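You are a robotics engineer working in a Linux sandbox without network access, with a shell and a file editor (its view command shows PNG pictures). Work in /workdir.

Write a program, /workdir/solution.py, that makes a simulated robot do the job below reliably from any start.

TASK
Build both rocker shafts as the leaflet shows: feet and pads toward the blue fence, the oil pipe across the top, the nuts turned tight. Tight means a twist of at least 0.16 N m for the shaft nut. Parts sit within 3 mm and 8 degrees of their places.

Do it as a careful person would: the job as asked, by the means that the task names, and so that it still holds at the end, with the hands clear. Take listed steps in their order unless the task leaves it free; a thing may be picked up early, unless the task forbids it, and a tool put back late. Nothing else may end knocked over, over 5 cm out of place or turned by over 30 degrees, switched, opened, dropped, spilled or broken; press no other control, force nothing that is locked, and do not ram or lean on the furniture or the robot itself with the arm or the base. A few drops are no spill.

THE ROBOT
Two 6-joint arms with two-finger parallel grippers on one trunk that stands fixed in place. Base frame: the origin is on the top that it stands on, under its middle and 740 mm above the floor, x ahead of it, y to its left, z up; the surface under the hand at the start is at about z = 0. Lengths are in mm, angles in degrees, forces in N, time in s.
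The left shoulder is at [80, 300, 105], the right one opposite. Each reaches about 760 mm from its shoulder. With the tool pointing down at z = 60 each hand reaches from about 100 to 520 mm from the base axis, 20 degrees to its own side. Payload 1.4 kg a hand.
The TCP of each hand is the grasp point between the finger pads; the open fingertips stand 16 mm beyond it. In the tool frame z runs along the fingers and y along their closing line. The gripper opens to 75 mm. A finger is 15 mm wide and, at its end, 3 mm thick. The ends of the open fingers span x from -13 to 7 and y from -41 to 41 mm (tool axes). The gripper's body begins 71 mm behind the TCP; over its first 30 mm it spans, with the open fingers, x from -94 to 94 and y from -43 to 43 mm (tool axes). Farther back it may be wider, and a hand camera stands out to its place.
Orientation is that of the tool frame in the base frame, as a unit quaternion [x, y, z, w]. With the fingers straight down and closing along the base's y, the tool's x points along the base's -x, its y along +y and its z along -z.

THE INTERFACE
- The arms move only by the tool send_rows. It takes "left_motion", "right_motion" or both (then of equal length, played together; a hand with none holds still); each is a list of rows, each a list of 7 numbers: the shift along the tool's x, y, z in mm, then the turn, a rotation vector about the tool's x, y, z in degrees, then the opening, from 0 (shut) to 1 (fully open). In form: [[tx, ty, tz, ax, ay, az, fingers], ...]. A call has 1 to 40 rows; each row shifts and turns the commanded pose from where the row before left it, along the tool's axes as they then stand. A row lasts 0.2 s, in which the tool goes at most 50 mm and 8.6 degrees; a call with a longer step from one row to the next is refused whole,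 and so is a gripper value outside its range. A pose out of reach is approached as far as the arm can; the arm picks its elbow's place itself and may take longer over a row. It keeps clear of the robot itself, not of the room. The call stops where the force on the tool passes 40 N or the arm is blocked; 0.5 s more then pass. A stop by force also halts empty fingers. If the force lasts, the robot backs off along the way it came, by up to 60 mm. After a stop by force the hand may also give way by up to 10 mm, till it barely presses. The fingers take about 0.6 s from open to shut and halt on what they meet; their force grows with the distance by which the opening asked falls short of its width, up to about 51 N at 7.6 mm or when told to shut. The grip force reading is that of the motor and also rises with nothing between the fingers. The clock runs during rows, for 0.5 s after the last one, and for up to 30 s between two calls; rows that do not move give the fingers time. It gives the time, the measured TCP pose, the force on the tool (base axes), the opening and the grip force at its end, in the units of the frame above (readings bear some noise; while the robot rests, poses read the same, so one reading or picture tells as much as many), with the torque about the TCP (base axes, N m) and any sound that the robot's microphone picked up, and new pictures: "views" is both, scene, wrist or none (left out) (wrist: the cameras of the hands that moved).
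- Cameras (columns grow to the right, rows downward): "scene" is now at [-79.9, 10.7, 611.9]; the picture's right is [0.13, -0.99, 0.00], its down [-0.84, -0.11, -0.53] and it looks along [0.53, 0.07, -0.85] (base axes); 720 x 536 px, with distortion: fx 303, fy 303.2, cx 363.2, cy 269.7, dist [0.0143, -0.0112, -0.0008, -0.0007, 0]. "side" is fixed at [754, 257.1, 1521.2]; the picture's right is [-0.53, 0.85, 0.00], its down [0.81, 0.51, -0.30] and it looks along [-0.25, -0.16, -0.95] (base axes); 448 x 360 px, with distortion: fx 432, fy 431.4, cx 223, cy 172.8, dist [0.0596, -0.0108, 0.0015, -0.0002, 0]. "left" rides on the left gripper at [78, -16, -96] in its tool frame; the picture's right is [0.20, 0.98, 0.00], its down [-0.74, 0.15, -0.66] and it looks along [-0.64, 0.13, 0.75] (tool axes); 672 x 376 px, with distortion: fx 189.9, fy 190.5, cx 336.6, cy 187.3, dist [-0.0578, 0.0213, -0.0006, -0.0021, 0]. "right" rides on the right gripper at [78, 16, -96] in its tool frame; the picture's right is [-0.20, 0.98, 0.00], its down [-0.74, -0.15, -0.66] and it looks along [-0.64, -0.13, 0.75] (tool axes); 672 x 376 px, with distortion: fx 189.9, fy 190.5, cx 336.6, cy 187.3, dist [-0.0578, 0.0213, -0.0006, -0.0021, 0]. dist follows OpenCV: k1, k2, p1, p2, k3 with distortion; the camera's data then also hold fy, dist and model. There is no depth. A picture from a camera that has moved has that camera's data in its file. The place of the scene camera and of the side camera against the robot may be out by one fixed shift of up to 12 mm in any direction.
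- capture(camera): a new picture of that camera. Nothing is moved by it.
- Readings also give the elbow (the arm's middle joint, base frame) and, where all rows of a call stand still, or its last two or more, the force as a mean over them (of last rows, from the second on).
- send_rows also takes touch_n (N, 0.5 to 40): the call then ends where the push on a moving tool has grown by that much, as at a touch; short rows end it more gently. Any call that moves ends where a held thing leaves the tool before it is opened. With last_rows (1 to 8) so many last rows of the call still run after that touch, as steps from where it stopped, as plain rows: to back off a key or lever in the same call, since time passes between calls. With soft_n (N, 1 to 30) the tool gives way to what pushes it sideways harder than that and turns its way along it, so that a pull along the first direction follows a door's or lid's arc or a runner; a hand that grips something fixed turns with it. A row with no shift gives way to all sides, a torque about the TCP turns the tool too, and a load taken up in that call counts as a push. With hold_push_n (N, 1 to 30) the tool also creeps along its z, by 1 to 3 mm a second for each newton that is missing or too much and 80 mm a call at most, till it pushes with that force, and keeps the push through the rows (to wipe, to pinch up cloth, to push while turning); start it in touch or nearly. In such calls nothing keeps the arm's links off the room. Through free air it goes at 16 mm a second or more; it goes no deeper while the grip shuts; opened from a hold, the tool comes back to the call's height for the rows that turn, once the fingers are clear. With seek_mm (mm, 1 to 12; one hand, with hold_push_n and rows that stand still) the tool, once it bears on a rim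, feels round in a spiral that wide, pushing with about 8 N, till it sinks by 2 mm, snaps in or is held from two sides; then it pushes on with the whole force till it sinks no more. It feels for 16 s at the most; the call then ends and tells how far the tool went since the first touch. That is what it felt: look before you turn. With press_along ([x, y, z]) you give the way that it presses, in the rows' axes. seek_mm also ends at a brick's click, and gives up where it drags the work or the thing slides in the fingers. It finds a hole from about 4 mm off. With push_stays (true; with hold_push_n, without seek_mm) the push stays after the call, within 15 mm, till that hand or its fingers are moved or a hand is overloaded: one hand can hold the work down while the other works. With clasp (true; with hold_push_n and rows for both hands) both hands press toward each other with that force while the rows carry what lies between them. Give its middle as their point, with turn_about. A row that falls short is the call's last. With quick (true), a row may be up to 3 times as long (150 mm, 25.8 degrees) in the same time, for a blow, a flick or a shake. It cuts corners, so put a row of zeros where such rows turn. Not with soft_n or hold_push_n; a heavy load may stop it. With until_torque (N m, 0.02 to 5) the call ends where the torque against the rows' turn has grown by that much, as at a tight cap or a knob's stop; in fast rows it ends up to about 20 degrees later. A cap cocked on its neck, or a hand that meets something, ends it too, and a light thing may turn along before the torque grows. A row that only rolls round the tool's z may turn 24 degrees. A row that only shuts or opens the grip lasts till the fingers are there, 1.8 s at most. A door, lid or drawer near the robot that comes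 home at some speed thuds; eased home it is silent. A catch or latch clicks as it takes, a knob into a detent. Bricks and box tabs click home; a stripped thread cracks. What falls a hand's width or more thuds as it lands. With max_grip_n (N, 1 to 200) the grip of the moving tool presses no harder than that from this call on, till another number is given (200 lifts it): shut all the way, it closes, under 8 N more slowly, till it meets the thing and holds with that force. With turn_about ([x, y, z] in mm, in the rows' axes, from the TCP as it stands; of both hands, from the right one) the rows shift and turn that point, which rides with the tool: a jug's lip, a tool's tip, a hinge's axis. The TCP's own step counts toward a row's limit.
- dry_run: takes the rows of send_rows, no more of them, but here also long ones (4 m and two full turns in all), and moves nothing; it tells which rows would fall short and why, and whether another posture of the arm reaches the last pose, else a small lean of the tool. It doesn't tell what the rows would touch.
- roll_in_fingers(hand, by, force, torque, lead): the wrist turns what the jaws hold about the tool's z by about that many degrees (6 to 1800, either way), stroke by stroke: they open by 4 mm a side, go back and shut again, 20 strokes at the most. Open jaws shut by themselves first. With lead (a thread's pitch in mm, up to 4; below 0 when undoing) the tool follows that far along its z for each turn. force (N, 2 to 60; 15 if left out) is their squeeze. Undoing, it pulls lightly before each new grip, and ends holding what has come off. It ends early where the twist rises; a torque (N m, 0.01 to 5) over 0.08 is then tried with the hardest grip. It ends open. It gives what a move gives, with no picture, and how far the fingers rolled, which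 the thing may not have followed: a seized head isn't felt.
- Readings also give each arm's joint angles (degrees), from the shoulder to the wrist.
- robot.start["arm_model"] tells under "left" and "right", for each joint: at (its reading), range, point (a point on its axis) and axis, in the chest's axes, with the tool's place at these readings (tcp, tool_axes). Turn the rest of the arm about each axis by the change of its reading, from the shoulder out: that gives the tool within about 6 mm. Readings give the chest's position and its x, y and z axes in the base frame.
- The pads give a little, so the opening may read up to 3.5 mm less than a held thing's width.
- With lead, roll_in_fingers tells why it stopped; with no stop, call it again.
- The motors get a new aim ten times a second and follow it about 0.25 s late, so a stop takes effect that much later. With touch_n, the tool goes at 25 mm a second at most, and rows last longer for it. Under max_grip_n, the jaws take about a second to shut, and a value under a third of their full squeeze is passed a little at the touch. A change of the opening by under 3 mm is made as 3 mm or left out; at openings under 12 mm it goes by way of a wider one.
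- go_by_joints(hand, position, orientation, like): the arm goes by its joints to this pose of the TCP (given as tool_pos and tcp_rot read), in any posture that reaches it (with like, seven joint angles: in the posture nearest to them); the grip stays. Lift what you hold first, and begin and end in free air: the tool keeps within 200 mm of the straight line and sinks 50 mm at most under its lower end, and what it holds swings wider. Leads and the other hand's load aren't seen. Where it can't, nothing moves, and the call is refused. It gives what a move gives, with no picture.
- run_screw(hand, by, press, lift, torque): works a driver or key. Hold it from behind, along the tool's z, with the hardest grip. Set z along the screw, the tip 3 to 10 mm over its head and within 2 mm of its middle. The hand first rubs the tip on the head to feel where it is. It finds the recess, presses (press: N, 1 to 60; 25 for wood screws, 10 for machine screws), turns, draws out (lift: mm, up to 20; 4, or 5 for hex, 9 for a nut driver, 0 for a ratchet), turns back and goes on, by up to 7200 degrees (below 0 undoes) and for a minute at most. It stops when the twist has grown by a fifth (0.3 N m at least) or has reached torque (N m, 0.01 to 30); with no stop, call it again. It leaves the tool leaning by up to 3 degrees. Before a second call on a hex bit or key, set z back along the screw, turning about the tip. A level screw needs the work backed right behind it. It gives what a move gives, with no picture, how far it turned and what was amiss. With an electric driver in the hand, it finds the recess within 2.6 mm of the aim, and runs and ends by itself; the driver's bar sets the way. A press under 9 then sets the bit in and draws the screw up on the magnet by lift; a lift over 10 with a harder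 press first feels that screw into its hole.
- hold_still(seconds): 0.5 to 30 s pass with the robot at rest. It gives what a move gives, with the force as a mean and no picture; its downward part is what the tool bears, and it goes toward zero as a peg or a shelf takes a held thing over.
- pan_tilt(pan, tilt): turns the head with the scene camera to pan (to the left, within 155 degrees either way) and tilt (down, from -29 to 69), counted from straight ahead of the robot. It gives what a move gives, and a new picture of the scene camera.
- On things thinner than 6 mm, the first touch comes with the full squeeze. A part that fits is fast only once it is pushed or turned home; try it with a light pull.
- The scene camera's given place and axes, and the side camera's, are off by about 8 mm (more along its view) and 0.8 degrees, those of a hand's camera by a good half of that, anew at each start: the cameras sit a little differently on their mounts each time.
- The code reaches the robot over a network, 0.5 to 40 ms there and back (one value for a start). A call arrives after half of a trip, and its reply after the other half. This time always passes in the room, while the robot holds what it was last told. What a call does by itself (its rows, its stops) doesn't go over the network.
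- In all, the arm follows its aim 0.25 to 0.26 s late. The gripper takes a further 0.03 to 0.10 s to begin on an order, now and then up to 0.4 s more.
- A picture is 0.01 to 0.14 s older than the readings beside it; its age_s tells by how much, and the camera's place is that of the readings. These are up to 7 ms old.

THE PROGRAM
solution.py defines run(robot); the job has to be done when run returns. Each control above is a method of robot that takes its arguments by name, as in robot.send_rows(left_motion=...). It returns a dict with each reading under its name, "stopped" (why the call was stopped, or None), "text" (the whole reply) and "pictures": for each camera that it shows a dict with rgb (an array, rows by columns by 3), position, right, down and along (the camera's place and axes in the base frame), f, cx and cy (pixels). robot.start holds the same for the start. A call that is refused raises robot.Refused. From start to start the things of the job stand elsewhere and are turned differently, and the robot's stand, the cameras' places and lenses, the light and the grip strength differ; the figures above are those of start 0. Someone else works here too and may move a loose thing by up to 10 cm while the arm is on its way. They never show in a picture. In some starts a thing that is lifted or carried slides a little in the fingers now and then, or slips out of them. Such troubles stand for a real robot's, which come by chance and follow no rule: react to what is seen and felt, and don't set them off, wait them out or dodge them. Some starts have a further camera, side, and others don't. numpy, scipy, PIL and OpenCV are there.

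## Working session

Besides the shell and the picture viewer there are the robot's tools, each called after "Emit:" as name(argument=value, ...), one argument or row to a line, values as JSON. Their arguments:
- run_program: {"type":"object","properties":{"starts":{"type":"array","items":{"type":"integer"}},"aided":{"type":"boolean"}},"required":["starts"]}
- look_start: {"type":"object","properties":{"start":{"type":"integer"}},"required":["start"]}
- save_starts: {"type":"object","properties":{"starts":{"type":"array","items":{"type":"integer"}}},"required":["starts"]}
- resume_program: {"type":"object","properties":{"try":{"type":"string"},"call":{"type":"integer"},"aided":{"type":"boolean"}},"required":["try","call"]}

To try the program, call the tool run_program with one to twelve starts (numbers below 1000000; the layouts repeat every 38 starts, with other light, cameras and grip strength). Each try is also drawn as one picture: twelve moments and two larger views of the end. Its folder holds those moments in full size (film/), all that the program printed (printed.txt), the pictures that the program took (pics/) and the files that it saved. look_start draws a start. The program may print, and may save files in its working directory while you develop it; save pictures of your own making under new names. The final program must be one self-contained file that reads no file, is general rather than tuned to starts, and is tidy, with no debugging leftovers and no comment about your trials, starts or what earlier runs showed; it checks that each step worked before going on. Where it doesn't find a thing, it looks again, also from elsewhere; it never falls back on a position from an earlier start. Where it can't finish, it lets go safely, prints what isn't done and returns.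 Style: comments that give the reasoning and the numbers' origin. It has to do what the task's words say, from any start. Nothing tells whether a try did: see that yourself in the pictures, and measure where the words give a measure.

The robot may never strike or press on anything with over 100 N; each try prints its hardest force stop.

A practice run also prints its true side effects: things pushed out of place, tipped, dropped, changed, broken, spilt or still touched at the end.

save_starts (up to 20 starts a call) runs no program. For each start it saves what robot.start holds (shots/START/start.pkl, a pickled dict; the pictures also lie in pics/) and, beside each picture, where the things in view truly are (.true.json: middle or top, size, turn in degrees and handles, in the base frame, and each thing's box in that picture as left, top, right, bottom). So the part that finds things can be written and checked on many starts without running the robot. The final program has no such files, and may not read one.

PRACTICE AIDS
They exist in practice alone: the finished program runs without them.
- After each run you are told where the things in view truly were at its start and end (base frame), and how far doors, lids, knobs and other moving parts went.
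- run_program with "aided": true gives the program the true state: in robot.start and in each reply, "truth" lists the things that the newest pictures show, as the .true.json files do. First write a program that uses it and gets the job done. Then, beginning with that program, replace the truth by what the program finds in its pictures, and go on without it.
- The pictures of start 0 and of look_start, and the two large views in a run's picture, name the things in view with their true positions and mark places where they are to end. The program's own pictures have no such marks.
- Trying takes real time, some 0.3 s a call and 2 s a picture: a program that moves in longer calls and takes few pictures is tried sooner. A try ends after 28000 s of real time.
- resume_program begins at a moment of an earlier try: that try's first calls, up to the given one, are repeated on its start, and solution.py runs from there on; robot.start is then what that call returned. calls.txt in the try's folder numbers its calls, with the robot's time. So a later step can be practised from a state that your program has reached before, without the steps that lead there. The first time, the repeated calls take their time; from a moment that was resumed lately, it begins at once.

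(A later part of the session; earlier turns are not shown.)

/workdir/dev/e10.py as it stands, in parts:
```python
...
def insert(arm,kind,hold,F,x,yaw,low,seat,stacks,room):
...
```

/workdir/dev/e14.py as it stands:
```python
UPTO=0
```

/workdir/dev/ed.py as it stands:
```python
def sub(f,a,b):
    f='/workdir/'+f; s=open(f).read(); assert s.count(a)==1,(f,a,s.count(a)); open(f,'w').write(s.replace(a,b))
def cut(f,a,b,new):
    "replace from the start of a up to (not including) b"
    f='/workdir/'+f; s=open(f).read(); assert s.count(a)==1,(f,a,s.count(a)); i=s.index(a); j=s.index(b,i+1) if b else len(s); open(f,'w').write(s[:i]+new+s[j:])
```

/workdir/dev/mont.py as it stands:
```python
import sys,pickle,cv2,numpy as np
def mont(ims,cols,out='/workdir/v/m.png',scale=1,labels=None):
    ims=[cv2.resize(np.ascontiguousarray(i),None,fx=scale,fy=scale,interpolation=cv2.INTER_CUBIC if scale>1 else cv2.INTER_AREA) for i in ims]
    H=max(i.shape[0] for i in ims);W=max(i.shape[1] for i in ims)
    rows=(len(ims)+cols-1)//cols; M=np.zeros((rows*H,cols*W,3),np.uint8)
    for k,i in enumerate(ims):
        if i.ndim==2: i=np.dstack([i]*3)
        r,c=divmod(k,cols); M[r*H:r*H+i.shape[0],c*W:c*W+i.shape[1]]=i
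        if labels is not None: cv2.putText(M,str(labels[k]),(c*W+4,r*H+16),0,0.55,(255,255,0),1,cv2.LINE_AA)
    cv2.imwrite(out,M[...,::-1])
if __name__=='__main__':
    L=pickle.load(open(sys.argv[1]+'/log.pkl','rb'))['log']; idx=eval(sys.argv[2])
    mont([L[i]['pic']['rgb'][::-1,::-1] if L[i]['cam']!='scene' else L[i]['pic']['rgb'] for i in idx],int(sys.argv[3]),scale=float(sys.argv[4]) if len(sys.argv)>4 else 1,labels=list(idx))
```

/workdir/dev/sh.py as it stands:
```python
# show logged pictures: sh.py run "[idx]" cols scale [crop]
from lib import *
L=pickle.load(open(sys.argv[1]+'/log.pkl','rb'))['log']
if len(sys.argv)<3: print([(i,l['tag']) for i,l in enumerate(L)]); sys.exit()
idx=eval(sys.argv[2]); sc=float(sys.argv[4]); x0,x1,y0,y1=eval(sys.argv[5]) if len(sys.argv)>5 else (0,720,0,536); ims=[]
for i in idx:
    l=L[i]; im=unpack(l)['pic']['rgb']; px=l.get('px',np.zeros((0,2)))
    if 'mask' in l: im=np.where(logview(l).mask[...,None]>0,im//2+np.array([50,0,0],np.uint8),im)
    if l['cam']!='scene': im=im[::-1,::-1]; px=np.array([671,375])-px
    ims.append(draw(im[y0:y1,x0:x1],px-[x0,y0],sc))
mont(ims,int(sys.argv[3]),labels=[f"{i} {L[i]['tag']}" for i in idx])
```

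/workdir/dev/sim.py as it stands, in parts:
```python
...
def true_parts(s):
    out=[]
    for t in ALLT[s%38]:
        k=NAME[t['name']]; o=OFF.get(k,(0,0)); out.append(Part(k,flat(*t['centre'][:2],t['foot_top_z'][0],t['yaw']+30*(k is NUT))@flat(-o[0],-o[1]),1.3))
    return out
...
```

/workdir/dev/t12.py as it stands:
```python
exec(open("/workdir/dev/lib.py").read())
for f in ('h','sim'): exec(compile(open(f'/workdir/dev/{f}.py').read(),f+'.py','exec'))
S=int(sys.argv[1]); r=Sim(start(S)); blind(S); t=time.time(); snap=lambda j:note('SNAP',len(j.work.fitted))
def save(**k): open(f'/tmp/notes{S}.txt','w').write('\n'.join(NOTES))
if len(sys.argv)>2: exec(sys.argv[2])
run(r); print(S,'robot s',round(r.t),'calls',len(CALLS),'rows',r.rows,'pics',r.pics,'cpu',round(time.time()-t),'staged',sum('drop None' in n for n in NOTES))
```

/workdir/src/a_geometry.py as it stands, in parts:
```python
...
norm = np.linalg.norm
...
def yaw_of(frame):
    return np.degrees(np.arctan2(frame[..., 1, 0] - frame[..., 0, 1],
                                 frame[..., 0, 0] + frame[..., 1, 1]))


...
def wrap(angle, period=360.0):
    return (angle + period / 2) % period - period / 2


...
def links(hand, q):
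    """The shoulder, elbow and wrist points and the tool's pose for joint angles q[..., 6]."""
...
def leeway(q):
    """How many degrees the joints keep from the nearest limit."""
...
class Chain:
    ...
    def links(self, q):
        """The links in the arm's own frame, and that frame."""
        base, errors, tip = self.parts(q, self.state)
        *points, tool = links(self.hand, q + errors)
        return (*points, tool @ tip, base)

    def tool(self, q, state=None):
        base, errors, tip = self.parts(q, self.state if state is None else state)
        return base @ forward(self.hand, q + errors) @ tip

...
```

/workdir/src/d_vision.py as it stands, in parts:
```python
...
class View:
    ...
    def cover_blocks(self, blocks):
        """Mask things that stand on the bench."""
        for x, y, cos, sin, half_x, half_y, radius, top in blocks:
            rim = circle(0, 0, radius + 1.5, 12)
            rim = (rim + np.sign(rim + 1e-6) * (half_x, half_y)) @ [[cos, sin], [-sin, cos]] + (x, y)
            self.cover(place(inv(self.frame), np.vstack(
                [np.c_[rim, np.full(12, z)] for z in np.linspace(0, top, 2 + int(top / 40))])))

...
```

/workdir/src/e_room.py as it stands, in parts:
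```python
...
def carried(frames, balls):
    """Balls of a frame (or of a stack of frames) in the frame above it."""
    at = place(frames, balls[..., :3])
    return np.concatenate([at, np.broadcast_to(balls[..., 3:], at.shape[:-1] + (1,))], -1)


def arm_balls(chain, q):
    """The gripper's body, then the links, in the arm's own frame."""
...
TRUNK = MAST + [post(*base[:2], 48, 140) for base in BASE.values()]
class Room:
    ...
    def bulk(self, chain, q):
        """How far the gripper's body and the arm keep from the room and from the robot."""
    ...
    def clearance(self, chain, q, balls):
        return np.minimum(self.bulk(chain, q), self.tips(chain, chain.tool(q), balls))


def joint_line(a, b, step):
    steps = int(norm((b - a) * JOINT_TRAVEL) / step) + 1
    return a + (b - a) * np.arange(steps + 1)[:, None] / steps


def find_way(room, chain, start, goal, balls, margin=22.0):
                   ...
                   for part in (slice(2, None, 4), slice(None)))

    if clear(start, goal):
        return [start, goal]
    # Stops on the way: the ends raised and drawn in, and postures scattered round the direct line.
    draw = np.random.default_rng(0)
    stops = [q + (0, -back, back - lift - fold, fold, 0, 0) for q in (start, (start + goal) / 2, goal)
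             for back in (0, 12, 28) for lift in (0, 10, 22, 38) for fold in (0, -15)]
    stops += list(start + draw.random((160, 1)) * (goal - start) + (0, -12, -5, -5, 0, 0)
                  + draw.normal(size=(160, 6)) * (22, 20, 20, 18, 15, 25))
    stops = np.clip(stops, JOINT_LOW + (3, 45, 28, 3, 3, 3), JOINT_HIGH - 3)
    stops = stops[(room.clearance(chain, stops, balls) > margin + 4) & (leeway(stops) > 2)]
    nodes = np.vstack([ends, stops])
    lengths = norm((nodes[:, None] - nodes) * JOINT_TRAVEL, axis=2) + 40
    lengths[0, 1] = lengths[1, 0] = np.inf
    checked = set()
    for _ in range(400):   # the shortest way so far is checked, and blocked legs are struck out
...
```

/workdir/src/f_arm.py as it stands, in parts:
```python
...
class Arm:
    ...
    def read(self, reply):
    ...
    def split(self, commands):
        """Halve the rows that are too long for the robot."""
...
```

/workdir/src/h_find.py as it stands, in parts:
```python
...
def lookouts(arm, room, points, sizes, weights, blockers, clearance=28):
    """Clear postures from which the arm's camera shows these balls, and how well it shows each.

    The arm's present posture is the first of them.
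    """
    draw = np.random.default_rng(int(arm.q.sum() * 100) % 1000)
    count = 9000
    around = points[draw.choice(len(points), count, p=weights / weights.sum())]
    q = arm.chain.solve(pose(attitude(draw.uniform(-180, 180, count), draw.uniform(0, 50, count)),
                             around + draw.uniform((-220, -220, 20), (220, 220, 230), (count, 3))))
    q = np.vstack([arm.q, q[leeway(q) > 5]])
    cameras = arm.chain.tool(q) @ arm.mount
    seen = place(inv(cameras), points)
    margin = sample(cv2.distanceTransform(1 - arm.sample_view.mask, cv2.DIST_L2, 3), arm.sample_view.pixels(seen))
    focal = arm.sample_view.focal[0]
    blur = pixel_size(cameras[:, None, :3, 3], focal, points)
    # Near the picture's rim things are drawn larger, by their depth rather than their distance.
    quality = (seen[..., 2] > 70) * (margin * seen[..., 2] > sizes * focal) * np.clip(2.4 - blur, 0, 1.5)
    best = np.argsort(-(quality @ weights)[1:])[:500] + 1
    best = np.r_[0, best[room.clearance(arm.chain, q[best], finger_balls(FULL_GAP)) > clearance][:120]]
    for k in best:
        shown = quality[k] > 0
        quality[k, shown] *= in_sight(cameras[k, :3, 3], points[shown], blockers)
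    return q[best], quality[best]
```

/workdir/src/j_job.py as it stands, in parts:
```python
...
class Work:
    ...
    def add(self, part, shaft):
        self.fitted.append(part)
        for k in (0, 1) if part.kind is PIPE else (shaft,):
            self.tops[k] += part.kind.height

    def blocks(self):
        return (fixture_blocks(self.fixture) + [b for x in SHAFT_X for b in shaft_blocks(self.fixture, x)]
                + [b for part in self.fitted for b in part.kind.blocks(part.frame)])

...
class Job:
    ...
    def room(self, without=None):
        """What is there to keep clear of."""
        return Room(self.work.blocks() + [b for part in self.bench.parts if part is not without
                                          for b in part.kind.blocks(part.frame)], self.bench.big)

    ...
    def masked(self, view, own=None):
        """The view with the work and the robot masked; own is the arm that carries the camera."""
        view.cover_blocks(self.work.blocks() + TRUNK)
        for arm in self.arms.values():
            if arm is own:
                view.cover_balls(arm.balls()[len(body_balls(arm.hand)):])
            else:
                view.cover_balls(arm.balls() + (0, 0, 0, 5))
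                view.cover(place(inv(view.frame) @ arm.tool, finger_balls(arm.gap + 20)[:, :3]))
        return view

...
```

```bash
cd /workdir/dev; export OMP_NUM_THREADS=1; grep -B3 TROUB /tmp/notes0.txt; cat > /tmp/dbg.py <<'EOF'
_fw=find_way
def find_way(room,chain,a,b,balls,margin=22):
    w=_fw(room,chain,a,b,balls,margin)
    if w is None:
        print('FAIL',margin,a,b,room.clearance(chain,np.array([a,b]),balls),room.bulk(chain,np.array([a,b])),chain.tool(np.array([a,b]))[:,:3,3],leeway(np.array([a,b])))
        B=carried(chain.links(b)[-1],arm_balls(chain,b[None]))[0]; print(room.big(B).min(), B[room.big(B).argmin()])
    return w
UPTO=10
EOF
python3 t12.py 0 "$(cat /tmp/dbg.py)"
```

```text
 168 p3   survey []
 168 p3   plan inlet rocker direct -inf ideal 28.00
 168 p3     chosen 19.32 left [584.4 -15.4] pitch 40 heading 167.50 to [396.7 339.4] -112.14 drop None
 169 p3   TROUBLE no clear way for the left arm
--
 306 p6   survey []
 306 p6   plan nut direct 26.50 ideal 30.81
 306 p6     chosen 26.50 left [523.  48.] pitch 35 heading -0.00 to [349.4 113.8] -29.30 drop 0.00
 307 p6   TROUBLE no clear way for the left arm
FAIL 25 [100. -10. 100.  85.   0.  -0.] [-32.   54.2  44.6  40.6  -4.8  -5.7] [61.5 20.8] [61.5 32. ] [[ 26.  493.1 181. ]
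 [579.7 -13.2  64.4]] [ 3.  18.9]
99.0 [573.9 -43.6 180.2  14. ]
FAIL 12 [100. -10. 100.  85.   0.  -0.] [-32.   54.2  44.6  40.6  -4.8  -5.7] [61.5 20.8] [61.5 32. ] [[ 26.  493.1 181. ]
 [579.7 -13.2  64.4]] [ 3.  18.9]
99.0 [573.9 -43.6 180.2  14. ]
Trying again, as no clear way for the left arm.
Stopped, as enough. Not fitted: washer, washer, pedestal, pedestal, pipe, nut, nut.
0 robot s 494 calls 206 rows 1950 pics 71 cpu 34 staged 3
```

```bash
cd /workdir/dev; export OMP_NUM_THREADS=1; cat > /tmp/dbg.py <<'EOF'
_fw=find_way
def find_way(room,chain,a,b,balls,margin=22):
    w=_fw(room,chain,a,b,balls,margin)
    if w is None and margin==12:
        for q in [b+(0,-back,back-lift,0,0,0) for back in(0,12,28) for lift in (0,10,22,38)]:
            L=joint_line(b,q,12); print(q,chain.tool(q)[:3,3],leeway(q),room.clearance(chain,L,balls).round())
        b_=JOB[0].bench; cv2.imwrite('/workdir/v/m.png',cv2.resize(np.dstack([b_.to_large<0,b_.bare,b_.taken]).astype(np.uint8)[::-1,::-1].transpose(1,0,2)*200,None,fx=4,fy=4,interpolation=0))
    return w
UPTO=9
EOF
python3 t12.py 0 "$(cat /tmp/dbg.py)"
```

```text
[-32.   54.2  44.6  40.6  -4.8  -5.7] [579.7 -13.2  64.4] 18.850865867388038 [21. 21.]
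[-32.   54.2  34.6  40.6  -4.8  -5.7] [603.3 -27.9 131.7] 8.850865867388038 [21. 32. 42. 48. 53. 60. 64.]
[-32.   54.2  22.6  40.6  -4.8  -5.7] [618.  -37.1 217.4] -3.149134132611964 [21. 32. 42. 48. 54. 60. 64. 66. 68. 70. 70. 70. 70. 70.]
[-32.   54.2   6.6  40.6  -4.8  -5.7] [613.6 -34.3 334. ] -19.149134132611962 [21. 32. 42. 47. 53. 59. 64. 65. 67. 69. 70. 70. 70. 70. 70. 70. 70. 70. 70. 70. 70. 70. 70. 70.]
[-32.   42.2  56.6  40.6  -4.8  -5.7] [548.8   6.1 106.3] 30.850865867388038 [21. 25. 29. 27. 25. 23. 23. 22. 22. 20. 17. 14.]
[-32.   42.2  46.6  40.6  -4.8  -5.7] [572.3  -8.6 173.6] 20.850865867388038 [21. 33. 35. 38. 42. 42. 44. 46. 46. 47.]
[-32.   42.2  34.6  40.6  -4.8  -5.7] [587.  -17.7 259.3] 8.850865867388038 [21. 37. 43. 51. 55. 61. 65. 70. 78. 80. 81.]
[-32.   42.2  18.6  40.6  -4.8  -5.7] [582.5 -14.9 375.8] -7.149134132611964 [21. 37. 44. 51. 58. 63. 69. 73. 75. 76. 76. 77. 77. 78. 78. 79. 80. 80. 81.]
[-32.   26.2  72.6  40.6  -4.8  -5.7] [497.4  38.1 148.6] 46.850865867388045 [21. 25. 28. 26. 25. 23. 22. 22. 22. 19. 16. 13. 11.  9.  8.  7.  3. -0. -4. -6. -8. -8. -7. -5. -2.  0.]
[-32.   26.2  62.6  40.6  -4.8  -5.7] [520.9  23.5 215.9] 36.85086586738804 [21. 29. 31. 30. 31. 32. 32. 31. 30. 30. 29. 27. 26. 25. 25. 26. 28. 30. 33. 36. 40. 44. 48.]
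[-32.   26.2  50.6  40.6  -4.8  -5.7] [535.5  14.4 301.6] 24.850865867388038 [21. 33. 35. 38. 41. 42. 44. 44. 45. 47. 50. 55. 60. 66. 73. 80. 87. 89. 90. 91.]
[-32.   26.2  34.6  40.6  -4.8  -5.7] [530.8  17.3 418.2] 8.850865867388038 [21. 36. 41. 48. 50. 55. 57. 61. 67. 75. 82. 83. 84. 85. 86. 87. 88. 89. 90. 90. 91.]
Trying again, as no clear way for the left arm.
Stopped, as enough. Not fitted: exhaust rocker, washer, washer, pedestal, pedestal, pipe, nut, nut.
0 robot s 440 calls 182 rows 1743 pics 62 cpu 30 staged 2
```

View /workdir/v/m.png

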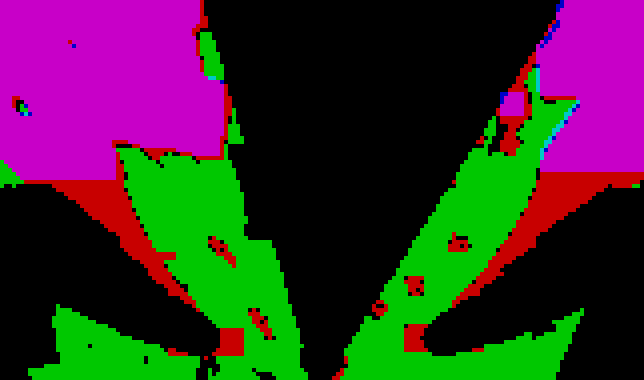

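```bash
cd /workdir; python3 - <<'EOF'
import sys; sys.path.insert(0,'/workdir/dev')
from ed import *
sub('src/j_job.py','view.cover_blocks(self.work.blocks() + TRUNK)','view.cover_blocks(self.work.blocks() + TRUNK[1:])')
sub('src/e_room.py','''    stops += list(start + draw''','''    stops += [np.r_[q[0], bent, q[4:]] for q in np.linspace(start, goal, 6)
              for bent in ((-12, 85, 75), (5, 60, 70), (20, 45, 55))]
    stops += list(start + draw''')
sub('src/h_find.py','count = 9000','count = 20000')
sub('src/h_find.py','''    q = np.vstack([arm.q, q[leeway(q) > 5]])
''','''    q = np.vstack([arm.q, q[leeway(q) > 5][:3000]])
''')
EOF
cd dev; export OMP_NUM_THREADS=1; python3 t12.py 0;  grep -E "calibr|TROUB" /tmp/notes0.txt; cd ..; dev/mk2.sh dev/h.py dev/e14.py
```

```text
Trying again, as no clear way for the left arm.
Trying again, as no clear way for the left arm.
A nut is tight, at 0.50 N m.
A nut is tight, at 0.50 N m.
0 robot s 1283 calls 555 rows 4973 pics 118 cpu 72 staged 5
   8 p3   calibrate left 35
  14 p3   calibrate right 27
 173 p3   TROUBLE no clear way for the left arm
 312 p6   TROUBLE no clear way for the left arm
```

Emit:
run_program(
  starts=[0,1,2,3,14,19,23,17],
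)

```text
start 0: the program ran to its end; ended at 126 s after 49 calls; force stops 0; side effects: none; picture: runs/021_start0/film.png
truly, at the start (base frame, mm): shaft pedestal middle [134.0, -130.0, 11.0], turned -16.0 degrees; thrust washer middle [450.0, -127.0, 14.0], turned -90.0 degrees; inlet rocker middle [592.0, -18.0, 8.0], turned 168.0 degrees; spacer sleeve middle [536.0, -386.0, 12.0], turned -102.0 degrees; inlet rocker middle [264.0, 412.0, 8.0], turned 99.0 degrees; thrust washer middle [450.0, -189.0, 14.0], turned -90.0 degrees; shaft pedestal middle [183.0, -224.0, 11.0], turned -79.0 degrees; shaft pedestal middle [553.0, -175.0, 11.0], turned 27.0 degrees; thrust washer middle [450.0, -251.0, 14.0], turned -90.0 degrees; exhaust rocker middle [99.0, 154.0, 8.0], turned 36.0 degrees; spacer sleeve middle [372.0, -162.0, 12.0], turned 86.0 degrees; exhaust rocker middle [279.0, 248.0, 8.0], turned 47.0 degrees; thrust washer middle [450.0, -313.0, 14.0], turned -90.0 degrees; shaft pedestal middle [282.0, -332.0, 11.0], turned -14.0 degrees; oil pipe middle [170.0, -12.0, 12.0], turned 139.0 degrees; shaft nut middle [523.0, 48.0, 8.0], turned -61.0 degrees
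truly, at the end (base frame, mm): shaft pedestal middle [134.0, -130.0, 11.0], turned -16.0 degrees; thrust washer middle [450.0, -127.0, 14.0], turned -90.0 degrees; inlet rocker middle [592.0, -18.0, 8.0], turned 168.0 degrees; spacer sleeve middle [536.0, -386.0, 12.0], turned -102.0 degrees; inlet rocker middle [264.0, 412.0, 8.0], turned 99.0 degrees; thrust washer middle [450.0, -189.0, 14.0], turned -90.0 degrees; shaft pedestal middle [183.0, -224.0, 11.0], turned -79.0 degrees; shaft pedestal middle [553.0, -175.0, 11.0], turned 27.0 degrees; thrust washer middle [450.0, -251.0, 14.0], turned -90.0 degrees; exhaust rocker middle [99.0, 154.0, 8.0], turned 36.0 degrees; spacer sleeve middle [372.0, -162.0, 12.0], turned 86.0 degrees; exhaust rocker middle [279.0, 248.0, 8.0], turned 47.0 degrees; thrust washer middle [450.0, -313.0, 14.0], turned -90.0 degrees; shaft pedestal middle [282.0, -332.0, 11.0], turned -14.0 degrees; oil pipe middle [170.0, -12.0, 12.0], turned 139.0 degrees; shaft nut middle [523.0, 48.0, 8.0], turned -61.0 degrees
Stopped, as enough. Not fitted: pedestal, pedestal, washer, washer, inlet rocker, exhaust rocker, sleeve, sleeve, inlet rocker, exhaust rocker, washer, washer, pedestal, pedestal, pipe, nut, nut.

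start 1: the program ran to its end; ended at 177 s after 69 calls; force stops 0; side effects: none; picture: runs/021_start1/film.png
truly, at the start (base frame, mm): shaft pedestal middle [263.0, 140.0, 11.0], turned 119.0 degrees; thrust washer middle [450.0, -127.0, 14.0], turned -90.0 degrees; inlet rocker middle [271.0, 421.0, 8.0], turned -134.0 degrees; spacer sleeve middle [117.0, -102.0, 12.0], turned 88.0 degrees; inlet rocker middle [526.0, 52.0, 8.0], turned 22.0 degrees; thrust washer middle [450.0, -189.0, 14.0], turned -90.0 degrees; shaft pedestal middle [347.0, -238.0, 11.0], turned -149.0 degrees; shaft pedestal middle [234.0, -265.0, 11.0], turned -22.0 degrees; thrust washer middle [450.0, -251.0, 14.0], turned -90.0 degrees; exhaust rocker middle [126.0, 75.0, 8.0], turned 126.0 degrees; spacer sleeve middle [659.0, -108.0, 12.0], turned 68.0 degrees; exhaust rocker middle [290.0, 287.0, 8.0], turned 167.0 degrees; thrust washer middle [450.0, -313.0, 14.0], turned -90.0 degrees; shaft pedestal middle [605.0, -270.0, 11.0], turned -88.0 degrees; oil pipe middle [264.0, -35.0, 12.0], turned 70.0 degrees; shaft nut middle [490.0, -49.0, 8.0], turned 14.0 degrees
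truly, at the end (base frame, mm): shaft pedestal middle [263.0, 140.0, 11.0], turned 119.0 degrees; thrust washer middle [450.0, -127.0, 14.0], turned -90.0 degrees; inlet rocker middle [271.0, 421.0, 8.0], turned -134.0 degrees; spacer sleeve middle [117.0, -102.0, 12.0], turned 88.0 degrees; inlet rocker middle [526.0, 52.0, 8.0], turned 22.0 degrees; thrust washer middle [450.0, -189.0, 14.0], turned -90.0 degrees; shaft pedestal middle [347.0, -238.0, 11.0], turned -149.0 degrees; shaft pedestal middle [234.0, -265.0, 11.0], turned -22.0 degrees; thrust washer middle [450.0, -251.0, 14.0], turned -90.0 degrees; exhaust rocker middle [126.0, 75.0, 8.0], turned 126.0 degrees; spacer sleeve middle [659.0, -108.0, 12.0], turned 68.0 degrees; exhaust rocker middle [290.0, 287.0, 8.0], turned 167.0 degrees; thrust washer middle [450.0, -313.0, 14.0], turned -90.0 degrees; shaft pedestal middle [605.0, -270.0, 11.0], turned -88.0 degrees; oil pipe middle [264.0, -35.0, 12.0], turned 70.0 degrees; shaft nut middle [490.0, -49.0, 8.0], turned 14.0 degrees
Stopped, as enough. Not fitted: pedestal, pedestal, washer, washer, inlet rocker, exhaust rocker, sleeve, sleeve, inlet rocker, exhaust rocker, washer, washer, pedestal, pedestal, pipe, nut, nut.

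start 2: the program ran to its end; ended at 166 s after 61 calls; force stops 0; side effects: none; picture: runs/021_start2/film.png
truly, at the start (base frame, mm): shaft pedestal middle [302.0, -296.0, 11.0], turned -113.0 degrees; thrust washer middle [450.0, -77.0, 14.0], turned -90.0 degrees; inlet rocker middle [440.0, 323.0, 8.0], turned -178.0 degrees; spacer sleeve middle [290.0, -173.0, 12.0], turned 61.0 degrees; inlet rocker middle [200.0, 313.0, 8.0], turned -136.0 degrees; thrust washer middle [450.0, -139.0, 14.0], turned -90.0 degrees; shaft pedestal middle [383.0, -270.0, 11.0], turned -56.0 degrees; shaft pedestal middle [194.0, -43.0, 11.0], turned -10.0 degrees; thrust washer middle [450.0, -201.0, 14.0], turned -90.0 degrees; exhaust rocker middle [253.0, 445.0, 8.0], turned -44.0 degrees; spacer sleeve middle [513.0, -313.0, 12.0], turned 132.0 degrees; exhaust rocker middle [357.0, 559.0, 8.0], turned 70.0 degrees; thrust washer middle [450.0, -263.0, 14.0], turned -90.0 degrees; shaft pedestal middle [552.0, 52.0, 11.0], turned 132.0 degrees; oil pipe middle [216.0, 142.0, 12.0], turned 130.0 degrees; shaft nut middle [540.0, 221.0, 8.0], turned 177.0 degrees
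truly, at the end (base frame, mm): shaft pedestal middle [302.0, -296.0, 11.0], turned -113.0 degrees; thrust washer middle [450.0, -77.0, 14.0], turned -90.0 degrees; inlet rocker middle [440.0, 323.0, 8.0], turned -178.0 degrees; spacer sleeve middle [290.0, -173.0, 12.0], turned 61.0 degrees; inlet rocker middle [200.0, 313.0, 8.0], turned -136.0 degrees; thrust washer middle [450.0, -139.0, 14.0], turned -90.0 degrees; shaft pedestal middle [383.0, -270.0, 11.0], turned -56.0 degrees; shaft pedestal middle [194.0, -43.0, 11.0], turned -10.0 degrees; thrust washer middle [450.0, -201.0, 14.0], turned -90.0 degrees; exhaust rocker middle [253.0, 445.0, 8.0], turned -44.0 degrees; spacer sleeve middle [513.0, -313.0, 12.0], turned 132.0 degrees; exhaust rocker middle [357.0, 559.0, 8.0], turned 70.0 degrees; thrust washer middle [450.0, -263.0, 14.0], turned -90.0 degrees; shaft pedestal middle [552.0, 52.0, 11.0], turned 132.0 degrees; oil pipe middle [216.0, 142.0, 12.0], turned 130.0 degrees; shaft nut middle [540.0, 221.0, 8.0], turned 177.0 degrees
Stopped, as enough. Not fitted: pedestal, pedestal, washer, washer, inlet rocker, exhaust rocker, sleeve, sleeve, inlet rocker, exhaust rocker, washer, washer, pedestal, pedestal, pipe, nut, nut.

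start 3: the program ran to its end; ended at 139 s after 49 calls; force stops 0; side effects: none; picture: runs/021_start3/film.png
truly, at the start (base frame, mm): shaft pedestal middle [572.0, 79.0, 11.0], turned -39.0 degrees; thrust washer middle [450.0, -27.0, 14.0], turned -90.0 degrees; inlet rocker middle [338.0, 327.0, 8.0], turned -158.0 degrees; spacer sleeve middle [517.0, -100.0, 12.0], turned -35.0 degrees; inlet rocker middle [492.0, 556.0, 8.0], turned -114.0 degrees; thrust washer middle [450.0, -89.0, 14.0], turned -90.0 degrees; shaft pedestal middle [401.0, -279.0, 11.0], turned 78.0 degrees; shaft pedestal middle [177.0, 266.0, 11.0], turned -151.0 degrees; thrust washer middle [450.0, -151.0, 14.0], turned -90.0 degrees; exhaust rocker middle [221.0, 472.0, 8.0], turned 84.0 degrees; spacer sleeve middle [358.0, -120.0, 12.0], turned -93.0 degrees; exhaust rocker middle [338.0, 466.0, 8.0], turned -29.0 degrees; thrust washer middle [450.0, -213.0, 14.0], turned -90.0 degrees; shaft pedestal middle [245.0, -159.0, 11.0], turned -90.0 degrees; oil pipe middle [124.0, -13.0, 12.0], turned 98.0 degrees; shaft nut middle [430.0, 364.0, 8.0], turned -129.0 degrees
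truly, at the end (base frame, mm): shaft pedestal middle [572.0, 79.0, 11.0], turned -39.0 degrees; thrust washer middle [450.0, -27.0, 14.0], turned -90.0 degrees; inlet rocker middle [338.0, 327.0, 8.0], turned -158.0 degrees; spacer sleeve middle [517.0, -100.0, 12.0], turned -35.0 degrees; inlet rocker middle [492.0, 556.0, 8.0], turned -114.0 degrees; thrust washer middle [450.0, -89.0, 14.0], turned -90.0 degrees; shaft pedestal middle [401.0, -279.0, 11.0], turned 78.0 degrees; shaft pedestal middle [177.0, 266.0, 11.0], turned -151.0 degrees; thrust washer middle [450.0, -151.0, 14.0], turned -90.0 degrees; exhaust rocker middle [221.0, 472.0, 8.0], turned 84.0 degrees; spacer sleeve middle [358.0, -120.0, 12.0], turned -93.0 degrees; exhaust rocker middle [338.0, 466.0, 8.0], turned -29.0 degrees; thrust washer middle [450.0, -213.0, 14.0], turned -90.0 degrees; shaft pedestal middle [245.0, -159.0, 11.0], turned -90.0 degrees; oil pipe middle [124.0, -13.0, 12.0], turned 98.0 degrees; shaft nut middle [312.0, 568.0, 8.0], turned -59.0 degrees
Stopped, as enough. Not fitted: pedestal, pedestal, washer, washer, inlet rocker, exhaust rocker, sleeve, sleeve, inlet rocker, exhaust rocker, washer, washer, pedestal, pedestal, pipe, nut, nut.

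start 14: the program ran to its end; ended at 214 s after 73 calls; force stops 0; side effects: none; picture: runs/021_start14/film.png
truly, at the start (base frame, mm): shaft pedestal middle [582.0, 62.0, 11.0], turned 7.0 degrees; thrust washer middle [450.0, 73.0, 14.0], turned -90.0 degrees; inlet rocker middle [181.0, 366.0, 8.0], turned 11.0 degrees; spacer sleeve middle [369.0, 57.0, 12.0], turned -138.0 degrees; inlet rocker middle [428.0, 631.0, 8.0], turned -99.0 degrees; thrust washer middle [450.0, 11.0, 14.0], turned -90.0 degrees; shaft pedestal middle [351.0, -19.0, 11.0], turned 129.0 degrees; shaft pedestal middle [438.0, -224.0, 11.0], turned 39.0 degrees; thrust washer middle [450.0, -51.0, 14.0], turned -90.0 degrees; exhaust rocker middle [301.0, 672.0, 8.0], turned 161.0 degrees; spacer sleeve middle [255.0, 120.0, 12.0], turned -100.0 degrees; exhaust rocker middle [237.0, 513.0, 8.0], turned 145.0 degrees; thrust washer middle [450.0, -113.0, 14.0], turned -90.0 degrees; shaft pedestal middle [344.0, -168.0, 11.0], turned 109.0 degrees; oil pipe middle [166.0, 147.0, 12.0], turned -94.0 degrees; shaft nut middle [282.0, 214.0, 8.0], turned -91.0 degrees
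truly, at the end (base frame, mm): shaft pedestal middle [582.0, 62.0, 11.0], turned 7.0 degrees; thrust washer middle [450.0, 73.0, 14.0], turned -90.0 degrees; inlet rocker middle [181.0, 366.0, 8.0], turned 11.0 degrees; spacer sleeve middle [369.0, 57.0, 12.0], turned -138.0 degrees; inlet rocker middle [428.0, 631.0, 8.0], turned -99.0 degrees; thrust washer middle [450.0, 11.0, 14.0], turned -90.0 degrees; shaft pedestal middle [351.0, -19.0, 11.0], turned 129.0 degrees; shaft pedestal middle [438.0, -224.0, 11.0], turned 39.0 degrees; thrust washer middle [450.0, -51.0, 14.0], turned -90.0 degrees; exhaust rocker middle [301.0, 672.0, 8.0], turned 161.0 degrees; spacer sleeve middle [255.0, 120.0, 12.0], turned -100.0 degrees; exhaust rocker middle [237.0, 513.0, 8.0], turned 145.0 degrees; thrust washer middle [450.0, -113.0, 14.0], turned -90.0 degrees; shaft pedestal middle [344.0, -168.0, 11.0], turned 109.0 degrees; oil pipe middle [166.0, 147.0, 12.0], turned -94.0 degrees; shaft nut middle [282.0, 214.0, 8.0], turned -91.0 degrees
Stopped, as enough. Not fitted: pedestal, pedestal, washer, washer, inlet rocker, exhaust rocker, sleeve, sleeve, inlet rocker, exhaust rocker, washer, washer, pedestal, pedestal, pipe, nut, nut.

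start 19: the program ran to its end; ended at 67 s after 24 calls; force stops 0; side effects: none; picture: runs/021_start19/film.png
truly, at the start (base frame, mm): shaft pedestal middle [483.0, 23.0, 11.0], turned 76.0 degrees; thrust washer middle [370.0, 16.0, 14.0], turned -135.0 degrees; inlet rocker middle [525.0, 393.0, 8.0], turned -23.0 degrees; spacer sleeve middle [135.0, -54.0, 12.0], turned -63.0 degrees; inlet rocker middle [313.0, 273.0, 8.0], turned 73.0 degrees; thrust washer middle [326.0, -28.0, 14.0], turned -135.0 degrees; shaft pedestal middle [110.0, 108.0, 11.0], turned 177.0 degrees; shaft pedestal middle [426.0, -98.0, 11.0], turned -163.0 degrees; thrust washer middle [282.0, -71.0, 14.0], turned -135.0 degrees; exhaust rocker middle [754.0, 337.0, 8.0], turned -90.0 degrees; spacer sleeve middle [91.0, 9.0, 12.0], turned -78.0 degrees; exhaust rocker middle [579.0, 523.0, 8.0], turned -135.0 degrees; thrust washer middle [238.0, -115.0, 14.0], turned -135.0 degrees; shaft pedestal middle [205.0, 314.0, 11.0], turned 83.0 degrees; oil pipe middle [579.0, 120.0, 12.0], turned -126.0 degrees; shaft nut middle [489.0, 113.0, 8.0], turned -155.0 degrees
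truly, at the end (base frame, mm): shaft pedestal middle [483.0, 23.0, 11.0], turned 76.0 degrees; thrust washer middle [370.0, 16.0, 14.0], turned -135.0 degrees; inlet rocker middle [525.0, 393.0, 8.0], turned -23.0 degrees; spacer sleeve middle [135.0, -54.0, 12.0], turned -63.0 degrees; inlet rocker middle [313.0, 273.0, 8.0], turned 73.0 degrees; thrust washer middle [326.0, -28.0, 14.0], turned -135.0 degrees; shaft pedestal middle [110.0, 108.0, 11.0], turned 177.0 degrees; shaft pedestal middle [426.0, -98.0, 11.0], turned -163.0 degrees; thrust washer middle [282.0, -71.0, 14.0], turned -135.0 degrees; exhaust rocker middle [754.0, 337.0, 8.0], turned -90.0 degrees; spacer sleeve middle [91.0, 9.0, 12.0], turned -78.0 degrees; exhaust rocker middle [579.0, 523.0, 8.0], turned -135.0 degrees; thrust washer middle [238.0, -115.0, 14.0], turned -135.0 degrees; shaft pedestal middle [205.0, 314.0, 11.0], turned 83.0 degrees; oil pipe middle [579.0, 120.0, 12.0], turned -126.0 degrees; shaft nut middle [489.0, 113.0, 8.0], turned -155.0 degrees
Stopped, as no clear way for the right arm. Not fitted: pedestal, pedestal, washer, washer, inlet rocker, exhaust rocker, sleeve, sleeve, inlet rocker, exhaust rocker, washer, washer, pedestal, pedestal, pipe, nut, nut.

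start 23: the program ran to its end; ended at 128 s after 49 calls; force stops 0; side effects: none; picture: runs/021_start23/film.png
truly, at the start (base frame, mm): shaft pedestal middle [296.0, -436.0, 11.0], turned 56.0 degrees; thrust washer middle [450.0, -327.0, 14.0], turned -90.0 degrees; inlet rocker middle [182.0, 134.0, 8.0], turned 110.0 degrees; spacer sleeve middle [205.0, -192.0, 12.0], turned 126.0 degrees; inlet rocker middle [111.0, -124.0, 8.0], turned 136.0 degrees; thrust washer middle [450.0, -389.0, 14.0], turned -90.0 degrees; shaft pedestal middle [487.0, -234.0, 11.0], turned 80.0 degrees; shaft pedestal middle [640.0, -262.0, 11.0], turned 46.0 degrees; thrust washer middle [450.0, -451.0, 14.0], turned -90.0 degrees; exhaust rocker middle [346.0, 283.0, 8.0], turned 36.0 degrees; spacer sleeve middle [570.0, -582.0, 12.0], turned 143.0 degrees; exhaust rocker middle [325.0, 128.0, 8.0], turned 45.0 degrees; thrust washer middle [450.0, -513.0, 14.0], turned -90.0 degrees; shaft pedestal middle [209.0, -285.0, 11.0], turned 132.0 degrees; oil pipe middle [119.0, -464.0, 12.0], turned 94.0 degrees; shaft nut middle [520.0, -138.0, 8.0], turned 77.0 degrees
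truly, at the end (base frame, mm): shaft pedestal middle [296.0, -436.0, 11.0], turned 56.0 degrees; thrust washer middle [450.0, -327.0, 14.0], turned -90.0 degrees; inlet rocker middle [182.0, 134.0, 8.0], turned 110.0 degrees; spacer sleeve middle [205.0, -192.0, 12.0], turned 126.0 degrees; inlet rocker middle [111.0, -124.0, 8.0], turned 136.0 degrees; thrust washer middle [450.0, -389.0, 14.0], turned -90.0 degrees; shaft pedestal middle [487.0, -234.0, 11.0], turned 80.0 degrees; shaft pedestal middle [640.0, -262.0, 11.0], turned 46.0 degrees; thrust washer middle [450.0, -451.0, 14.0], turned -90.0 degrees; exhaust rocker middle [346.0, 283.0, 8.0], turned 36.0 degrees; spacer sleeve middle [570.0, -582.0, 12.0], turned 143.0 degrees; exhaust rocker middle [325.0, 128.0, 8.0], turned 45.0 degrees; thrust washer middle [450.0, -513.0, 14.0], turned -90.0 degrees; shaft pedestal middle [209.0, -285.0, 11.0], turned 132.0 degrees; oil pipe middle [119.0, -464.0, 12.0], turned 94.0 degrees; shaft nut middle [520.0, -138.0, 8.0], turned 77.0 degrees
Stopped, as enough. Not fitted: pedestal, pedestal, washer, washer, inlet rocker, exhaust rocker, sleeve, sleeve, inlet rocker, exhaust rocker, washer, washer, pedestal, pedestal, pipe, nut, nut.

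start 17: the program ran to its end; ended at 63 s after 24 calls; force stops 0; side effects: none; picture: runs/021_start17/film.png
truly, at the start (base frame, mm): shaft pedestal middle [432.0, 55.0, 11.0], turned 46.0 degrees; thrust washer middle [299.0, -54.0, 14.0], turned -135.0 degrees; inlet rocker middle [222.0, 347.0, 8.0], turned 94.0 degrees; spacer sleeve middle [361.0, -65.0, 12.0], turned -179.0 degrees; inlet rocker middle [551.0, 294.0, 8.0], turned -57.0 degrees; thrust washer middle [255.0, -98.0, 14.0], turned -135.0 degrees; shaft pedestal middle [277.0, -233.0, 11.0], turned 61.0 degrees; shaft pedestal middle [367.0, -151.0, 11.0], turned 47.0 degrees; thrust washer middle [211.0, -142.0, 14.0], turned -135.0 degrees; exhaust rocker middle [525.0, 567.0, 8.0], turned -115.0 degrees; spacer sleeve middle [110.0, 59.0, 12.0], turned 62.0 degrees; exhaust rocker middle [685.0, 349.0, 8.0], turned -175.0 degrees; thrust washer middle [168.0, -186.0, 14.0], turned -135.0 degrees; shaft pedestal middle [160.0, 224.0, 11.0], turned -37.0 degrees; oil pipe middle [591.0, 152.0, 12.0], turned 57.0 degrees; shaft nut middle [542.0, 401.0, 8.0], turned -158.0 degrees
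truly, at the end (base frame, mm): shaft pedestal middle [432.0, 55.0, 11.0], turned 46.0 degrees; thrust washer middle [299.0, -54.0, 14.0], turned -135.0 degrees; inlet rocker middle [222.0, 347.0, 8.0], turned 94.0 degrees; spacer sleeve middle [361.0, -65.0, 12.0], turned -179.0 degrees; inlet rocker middle [551.0, 294.0, 8.0], turned -57.0 degrees; thrust washer middle [255.0, -98.0, 14.0], turned -135.0 degrees; shaft pedestal middle [277.0, -233.0, 11.0], turned 61.0 degrees; shaft pedestal middle [367.0, -151.0, 11.0], turned 47.0 degrees; thrust washer middle [211.0, -142.0, 14.0], turned -135.0 degrees; exhaust rocker middle [525.0, 567.0, 8.0], turned -115.0 degrees; spacer sleeve middle [110.0, 59.0, 12.0], turned 62.0 degrees; exhaust rocker middle [685.0, 349.0, 8.0], turned -175.0 degrees; thrust washer middle [168.0, -186.0, 14.0], turned -135.0 degrees; shaft pedestal middle [160.0, 224.0, 11.0], turned -37.0 degrees; oil pipe middle [591.0, 152.0, 12.0], turned 57.0 degrees; shaft nut middle [542.0, 401.0, 8.0], turned -158.0 degrees
Stopped, as no clear way for the right arm. Not fitted: pedestal, pedestal, washer, washer, inlet rocker, exhaust rocker, sleeve, sleeve, inlet rocker, exhaust rocker, washer, washer, pedestal, pedestal, pipe, nut, nut.
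```

```bash
cd /workdir/dev; cat > sv.py <<'EOF'
# survey result against truth: sv.py run
from lib import *
exec(open('/workdir/dev/sim.py').read())
for d in sorted(glob.glob(f'/workdir/runs/{sys.argv[1]}_start*')):
    s=int(d.split('start')[1]); L=pickle.load(open(d+'/log.pkl','rb')); N=open(d+'/notes.txt').read().split('\n')
    if not L['parts']: print(s,'no parts'); continue
    T=true_parts(s); out=[]; E=[]; used=set()
    for t in T:
        c=[(norm(f[:2,3]-t.frame[:2,3]),i) for i,(n,f,tr) in enumerate(L['parts']) if n==t.kind.name]
        if not c or min(c)[0]>25: out.append('MISS %s %s'%(t.kind.name,t.frame[:2,3].round())); continue
        i=min(c)[1]; used.add(i); n,f,tr=L['parts'][i]; E.append(f[:2,3]-t.frame[:2,3]); dy=wrap(yaw_of(f)-yaw_of(t.frame),t.kind.period or 1e-3)
        if abs(dy)>5 or tr<1 or abs(f[2,3]-t.frame[2,3])>1: out.append('%s yaw%.0f trust%.2f'%(n,dy,tr))
    out+=['extra %s %s %.2f'%(n,f[:2,3].round(),tr) for i,(n,f,tr) in enumerate(L['parts']) if i not in used]
    E=np.array(E); print(s,'looks',sum('lookout' in n for n in N),'shift',E.mean(0).round(),'scatter max %.1f'%norm(E-E.mean(0),axis=1).max(),'|',' ; '.join(out))
EOF
python3 sv.py 021; cut -c1-250 ../runs/021_start14/notes.txt; cut -c1-200 ../runs/021_start19/notes.txt
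```

```text
0 looks 5 shift [-6. -1.] scatter max 9.6 | extra nut [460. 108.] 1.22
1 looks 14 shift [3. 0.] scatter max 8.2 | pedestal yaw-1 trust0.99 ; sleeve yaw0 trust0.90
14 looks 14 shift [-2.  6.] scatter max 6.8 | extra nut [ 90. 507.] 1.22
17 no parts
19 no parts
2 looks 10 shift [ 4. -5.] scatter max 7.0 | extra nut [415. 532.] 1.23
23 looks 7 shift [14.  2.] scatter max 6.5 | extra nut [470. 133.] 1.23
3 looks 6 shift [-7.  2.] scatter max 10.0 | extra nut [296. 570.] 1.14
   5 p0   find 0.79 [355.2 256.2]
   8 p3     found pip(162,152)1.30 ped(352,-10)0.94 was(446,16)0.93 was(446,-45)0.92 was(446,-108)0.89 sle(249,124)0.89 ped(347,-161)0.89 was(446,78)0.89 ped(440,-223)0.84 nut(278,220)0.84 sle(364,61)0.83 ped(580,61)0.66 inl(183,372)0.59
   8 p3     found pip(159,151)1.32 was(444,15)0.96 was(444,-46)0.95 was(443,77)0.93 was(444,-108)0.93 ped(350,-11)0.93 sle(247,123)0.90 ped(345,-162)0.90 nut(276,219)0.88 ped(438,-224)0.85 sle(361,61)0.82 ped(578,61)0.67 nut(86,508)0.63
   8 p3     found pip(164,151)1.33 was(448,77)0.95 was(448,14)0.94 was(449,-47)0.94 ped(354,-11)0.93 ped(349,-162)0.91 was(448,-109)0.91 sle(252,123)0.91 nut(280,218)0.88 ped(442,-225)0.83 sle(366,60)0.83 inl(185,370)0.67 ped(582,60)0.66 exh(42,-597)
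   8 p3   calibrate left 32
  11 p4     fixture [ 7.4 13.   7.9 -1.4  8.4 -1.4] 0.74 304
  13 p5     fixture [-1.5 -3.8  0.  -0.1  0.4  0.2] 0.68 112
  15 p6     fixture [-0.4  1.4  3.1 -1.1  0.2  0.1] 0.70 254
  17 p7     fixture [ 1.   0.8  0.3 -0.   0.2  0.4] 0.69 357
  19 p8     fixture [-1.1  0.1  2.8  0.1  0.3 -0.1] 0.71 352
  19 p8   calibrate right 39
  23 p9     fixture [-3.6 11.6  0.3 -0.5 -0.5  2.4] 0.76 355
  25 p10    fixture [-2.3 -1.2  0.3 -0.1 -0.4  0.3] 0.71 183
  27 p11    fixture [ 0.5 -1.   0.5 -0.  -0.2  0.1] 0.72 244
  29 p12    fixture [ 0.6  0.   0.1  0.4  0.  -0.2] 0.77 387
  31 p13    fixture [-0.1 -1.2 -0.4  0.1 -0.2  0.1] 0.71 347
  31 p13  survey [('ped', 4, 0, 4), ('inl', 1, 0, 2), ('exh', 1, 0, 2), ('was', 4, 0, 4), ('sle', 2, 0, 2), ('nut', 2, 0, 2)]
  31 p13  lookout left 0.12 264.06
  35 p14    fixture [ 0.8 -2.1  1.7  0.8  0.3 -0. ] 0.71 158
  35 p14    found nut(90,507)1.22 exh(229,522)1.21 inl(184,372)1.19
  35 p14  survey [('ped', 4, 0, 4), ('inl', 1, 1, 2), ('exh', 2, 1, 2), ('was', 4, 0, 4), ('sle', 2, 0, 2), ('nut', 2, 1, 2)]
  35 p14  lookout left 0.08 935.08
  37 p15    fixture [-2.1  1.5 -0.7 -0.1 -0.1 -0.1] 0.74 123
  37 p15    found was(449,79)1.40 sle(367,62)1.27 ped(582,63)1.14
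  37 p15  survey [('ped', 4, 1, 4), ('inl', 1, 1, 2), ('exh', 2, 1, 2), ('was', 4, 1, 4), ('sle', 2, 1, 2), ('nut', 2, 1, 2)]
  37 p15  lookout left 0.06 253.44
  39 p16    fixture [ 0.3 -0.2  0.1  0.   0.  -0. ] 0.46 10
  39 p16    found was(452,-45)1.40 was(451,17)1.39 was(450,79)1.38 was(452,-108)1.30
  39 p16  survey [('ped', 4, 1, 4), ('inl', 1, 1, 2), ('exh', 2, 1, 2), ('sle', 2, 1, 2), ('nut', 2, 1, 2)]
  39 p16  lookout right 0.06 245.97
  43 p17    fixture [0. 0. 0. 0. 0. 0.] 0.00 0
  43 p17    found
  43 p17  survey [('ped', 4, 1, 4), ('inl', 1, 1, 2), ('exh', 1, 1, 2), ('sle', 2, 1, 2), ('nut', 2, 1, 2)]
  43 p17  lookout right 0.07 494.98
  45 p18    fixture [0. 0. 0. 0. 0. 0.] 0.00 0
  45 p18    found inl(198,-610)0.73
  45 p18  survey [('ped', 4, 1, 4), ('inl', 2, 1, 2), ('exh', 1, 1, 2), ('sle', 2, 1, 2), ('nut', 2, 1, 2)]
  45 p18  lookout right 0.10 315.08
  47 p19    fixture [0. 0. 0. 0. 0. 0.] 0.00 0
  47 p19    found
  47 p19  survey [('ped', 4, 1, 4), ('inl', 2, 1, 2), ('exh', 1, 1, 2), ('sle', 2, 1, 2), ('nut', 2, 1, 2)]
  47 p19  lookout right 0.05 422.61
  49 p20    fixture [0. 0. 0. 0. 0. 0.] 0.00 0
  49 p20    found
  49 p20  survey [('ped', 4, 1, 4), ('inl', 2, 1, 2), ('exh', 1, 1, 2), ('sle', 2, 1, 2), ('nut', 2, 1, 2)]
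  49 p20  lookout right 0.06 525.14
  51 p21    fixture [-0.6  1.   0.4 -0.2 -0.3 -0.1] 0.70 365
  51 p21    found was(448,-106)1.36 ped(441,-222)1.34 ped(353,-8)1.25 ped(348,-159)1.19
  51 p21  survey [('inl', 2, 1, 2), ('exh', 1, 1, 2), ('sle', 2, 1, 2), ('nut', 2, 1, 2)]
  51 p21  lookout left 0.05 621.49
  55 p22    fixture [0. 0. 0. 0. 0. 0.] 0.00 0
  55 p22    found exh(288,682)1.37
  55 p22  survey [('inl', 2, 1, 2), ('sle', 2, 1, 2), ('nut', 2, 1, 2)]
  55 p22  lookout left 0.36 949.61
  57 p23    fixture [-0.3 -0.8  1.6  0.2 -0.1 -0.1] 0.69 140
  57 p23    found nut(278,219)1.29 sle(252,124)1.17 pip(161,149)1.13
  57 p23  survey [('inl', 2, 1, 2)]
  57 p23  lookout right 0.14 446.75
  61 p24    fixture [0. 0. 0. 0. 0. 0.] 0.00 0
  61 p24    found
  61 p24  survey [('inl', 1, 1, 2)]
  61 p24  lookout right 0.06 350.31
  63 p25    fixture [0. 0. 0. 0. 0. 0.] 0.00 0
  63 p25    found
  63 p25  survey [('inl', 1, 1, 2)]
  63 p25  lookout left 0.05 985.94
  67 p26    fixture [-0.6 -0.6 -1.3  0.2  0.  -0.1] 0.88 29
  67 p26    found
  67 p26  survey [('inl', 1, 1, 2)]
  67 p26  lookout left 0.07 377.22
  69 p27    fixture [-1.8  1.1 -0.5 -0.1 -0.1 -0.3] 0.89 44
  69 p27    found inl(417,630)1.32 exh(226,521)0.77
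  69 p27  SNAP 69 0 clock [203.5]
   5 p0   find 0.69 [440.3 198.8]
   8 p3     found ped(119,108)1.17 was(246,-118)1.16 was(290,-75)1.15 was(334,-32)1.12 pip(590,114)1.09 was(378,11)1.06 inl(324,272)1.04 sle(99,3)1.01 ped(219,304)1.01 ped(497,16)0.91 sle(142,-57)0.90
   8 p3     found was(244,-111)1.19 ped(118,115)1.18 was(288,-68)1.18 was(332,-25)1.14 was(375,18)1.10 pip(589,120)1.07 inl(324,280)1.05 sle(98,11)1.02 ped(219,312)1.01 sle(141,-50)0.97 ped(430,-89)0.
   8 p3     found was(246,-125)1.18 was(289,-82)1.16 ped(118,100)1.15 was(333,-39)1.11 pip(587,107)1.10 was(376,3)1.09 inl(322,264)1.05 ped(218,296)1.03 sle(99,-3)1.01 sle(142,-64)0.90 ped(496,8)0.89 
   8 p3   calibrate left 26
  11 p4     fixture [-5.9 -1.7  8.9  1.   3.6  0.7] 0.69 343
  13 p5     fixture [ 1.5  2.7  0.2 -0.3  0.4  0.1] 0.67 208
  15 p6     fixture [-2.  -0.5 -0.9 -0.3 -0.1 -0.2] 0.72 377
  17 p7     fixture [-0.5  0.2  0.3  0.   0.3  0.4] 0.72 315
  19 p8     fixture [ 0.4 -0.6  0.7  0.   0.3  0. ] 0.68 251
  19 p8   calibrate right 23
```

```bash
cd /workdir/dev; python3 sh.py ../runs/021_start14 "[1,2,3,14,15,16,17,18,21]" 3 0.72
```

```text
(no output)
```

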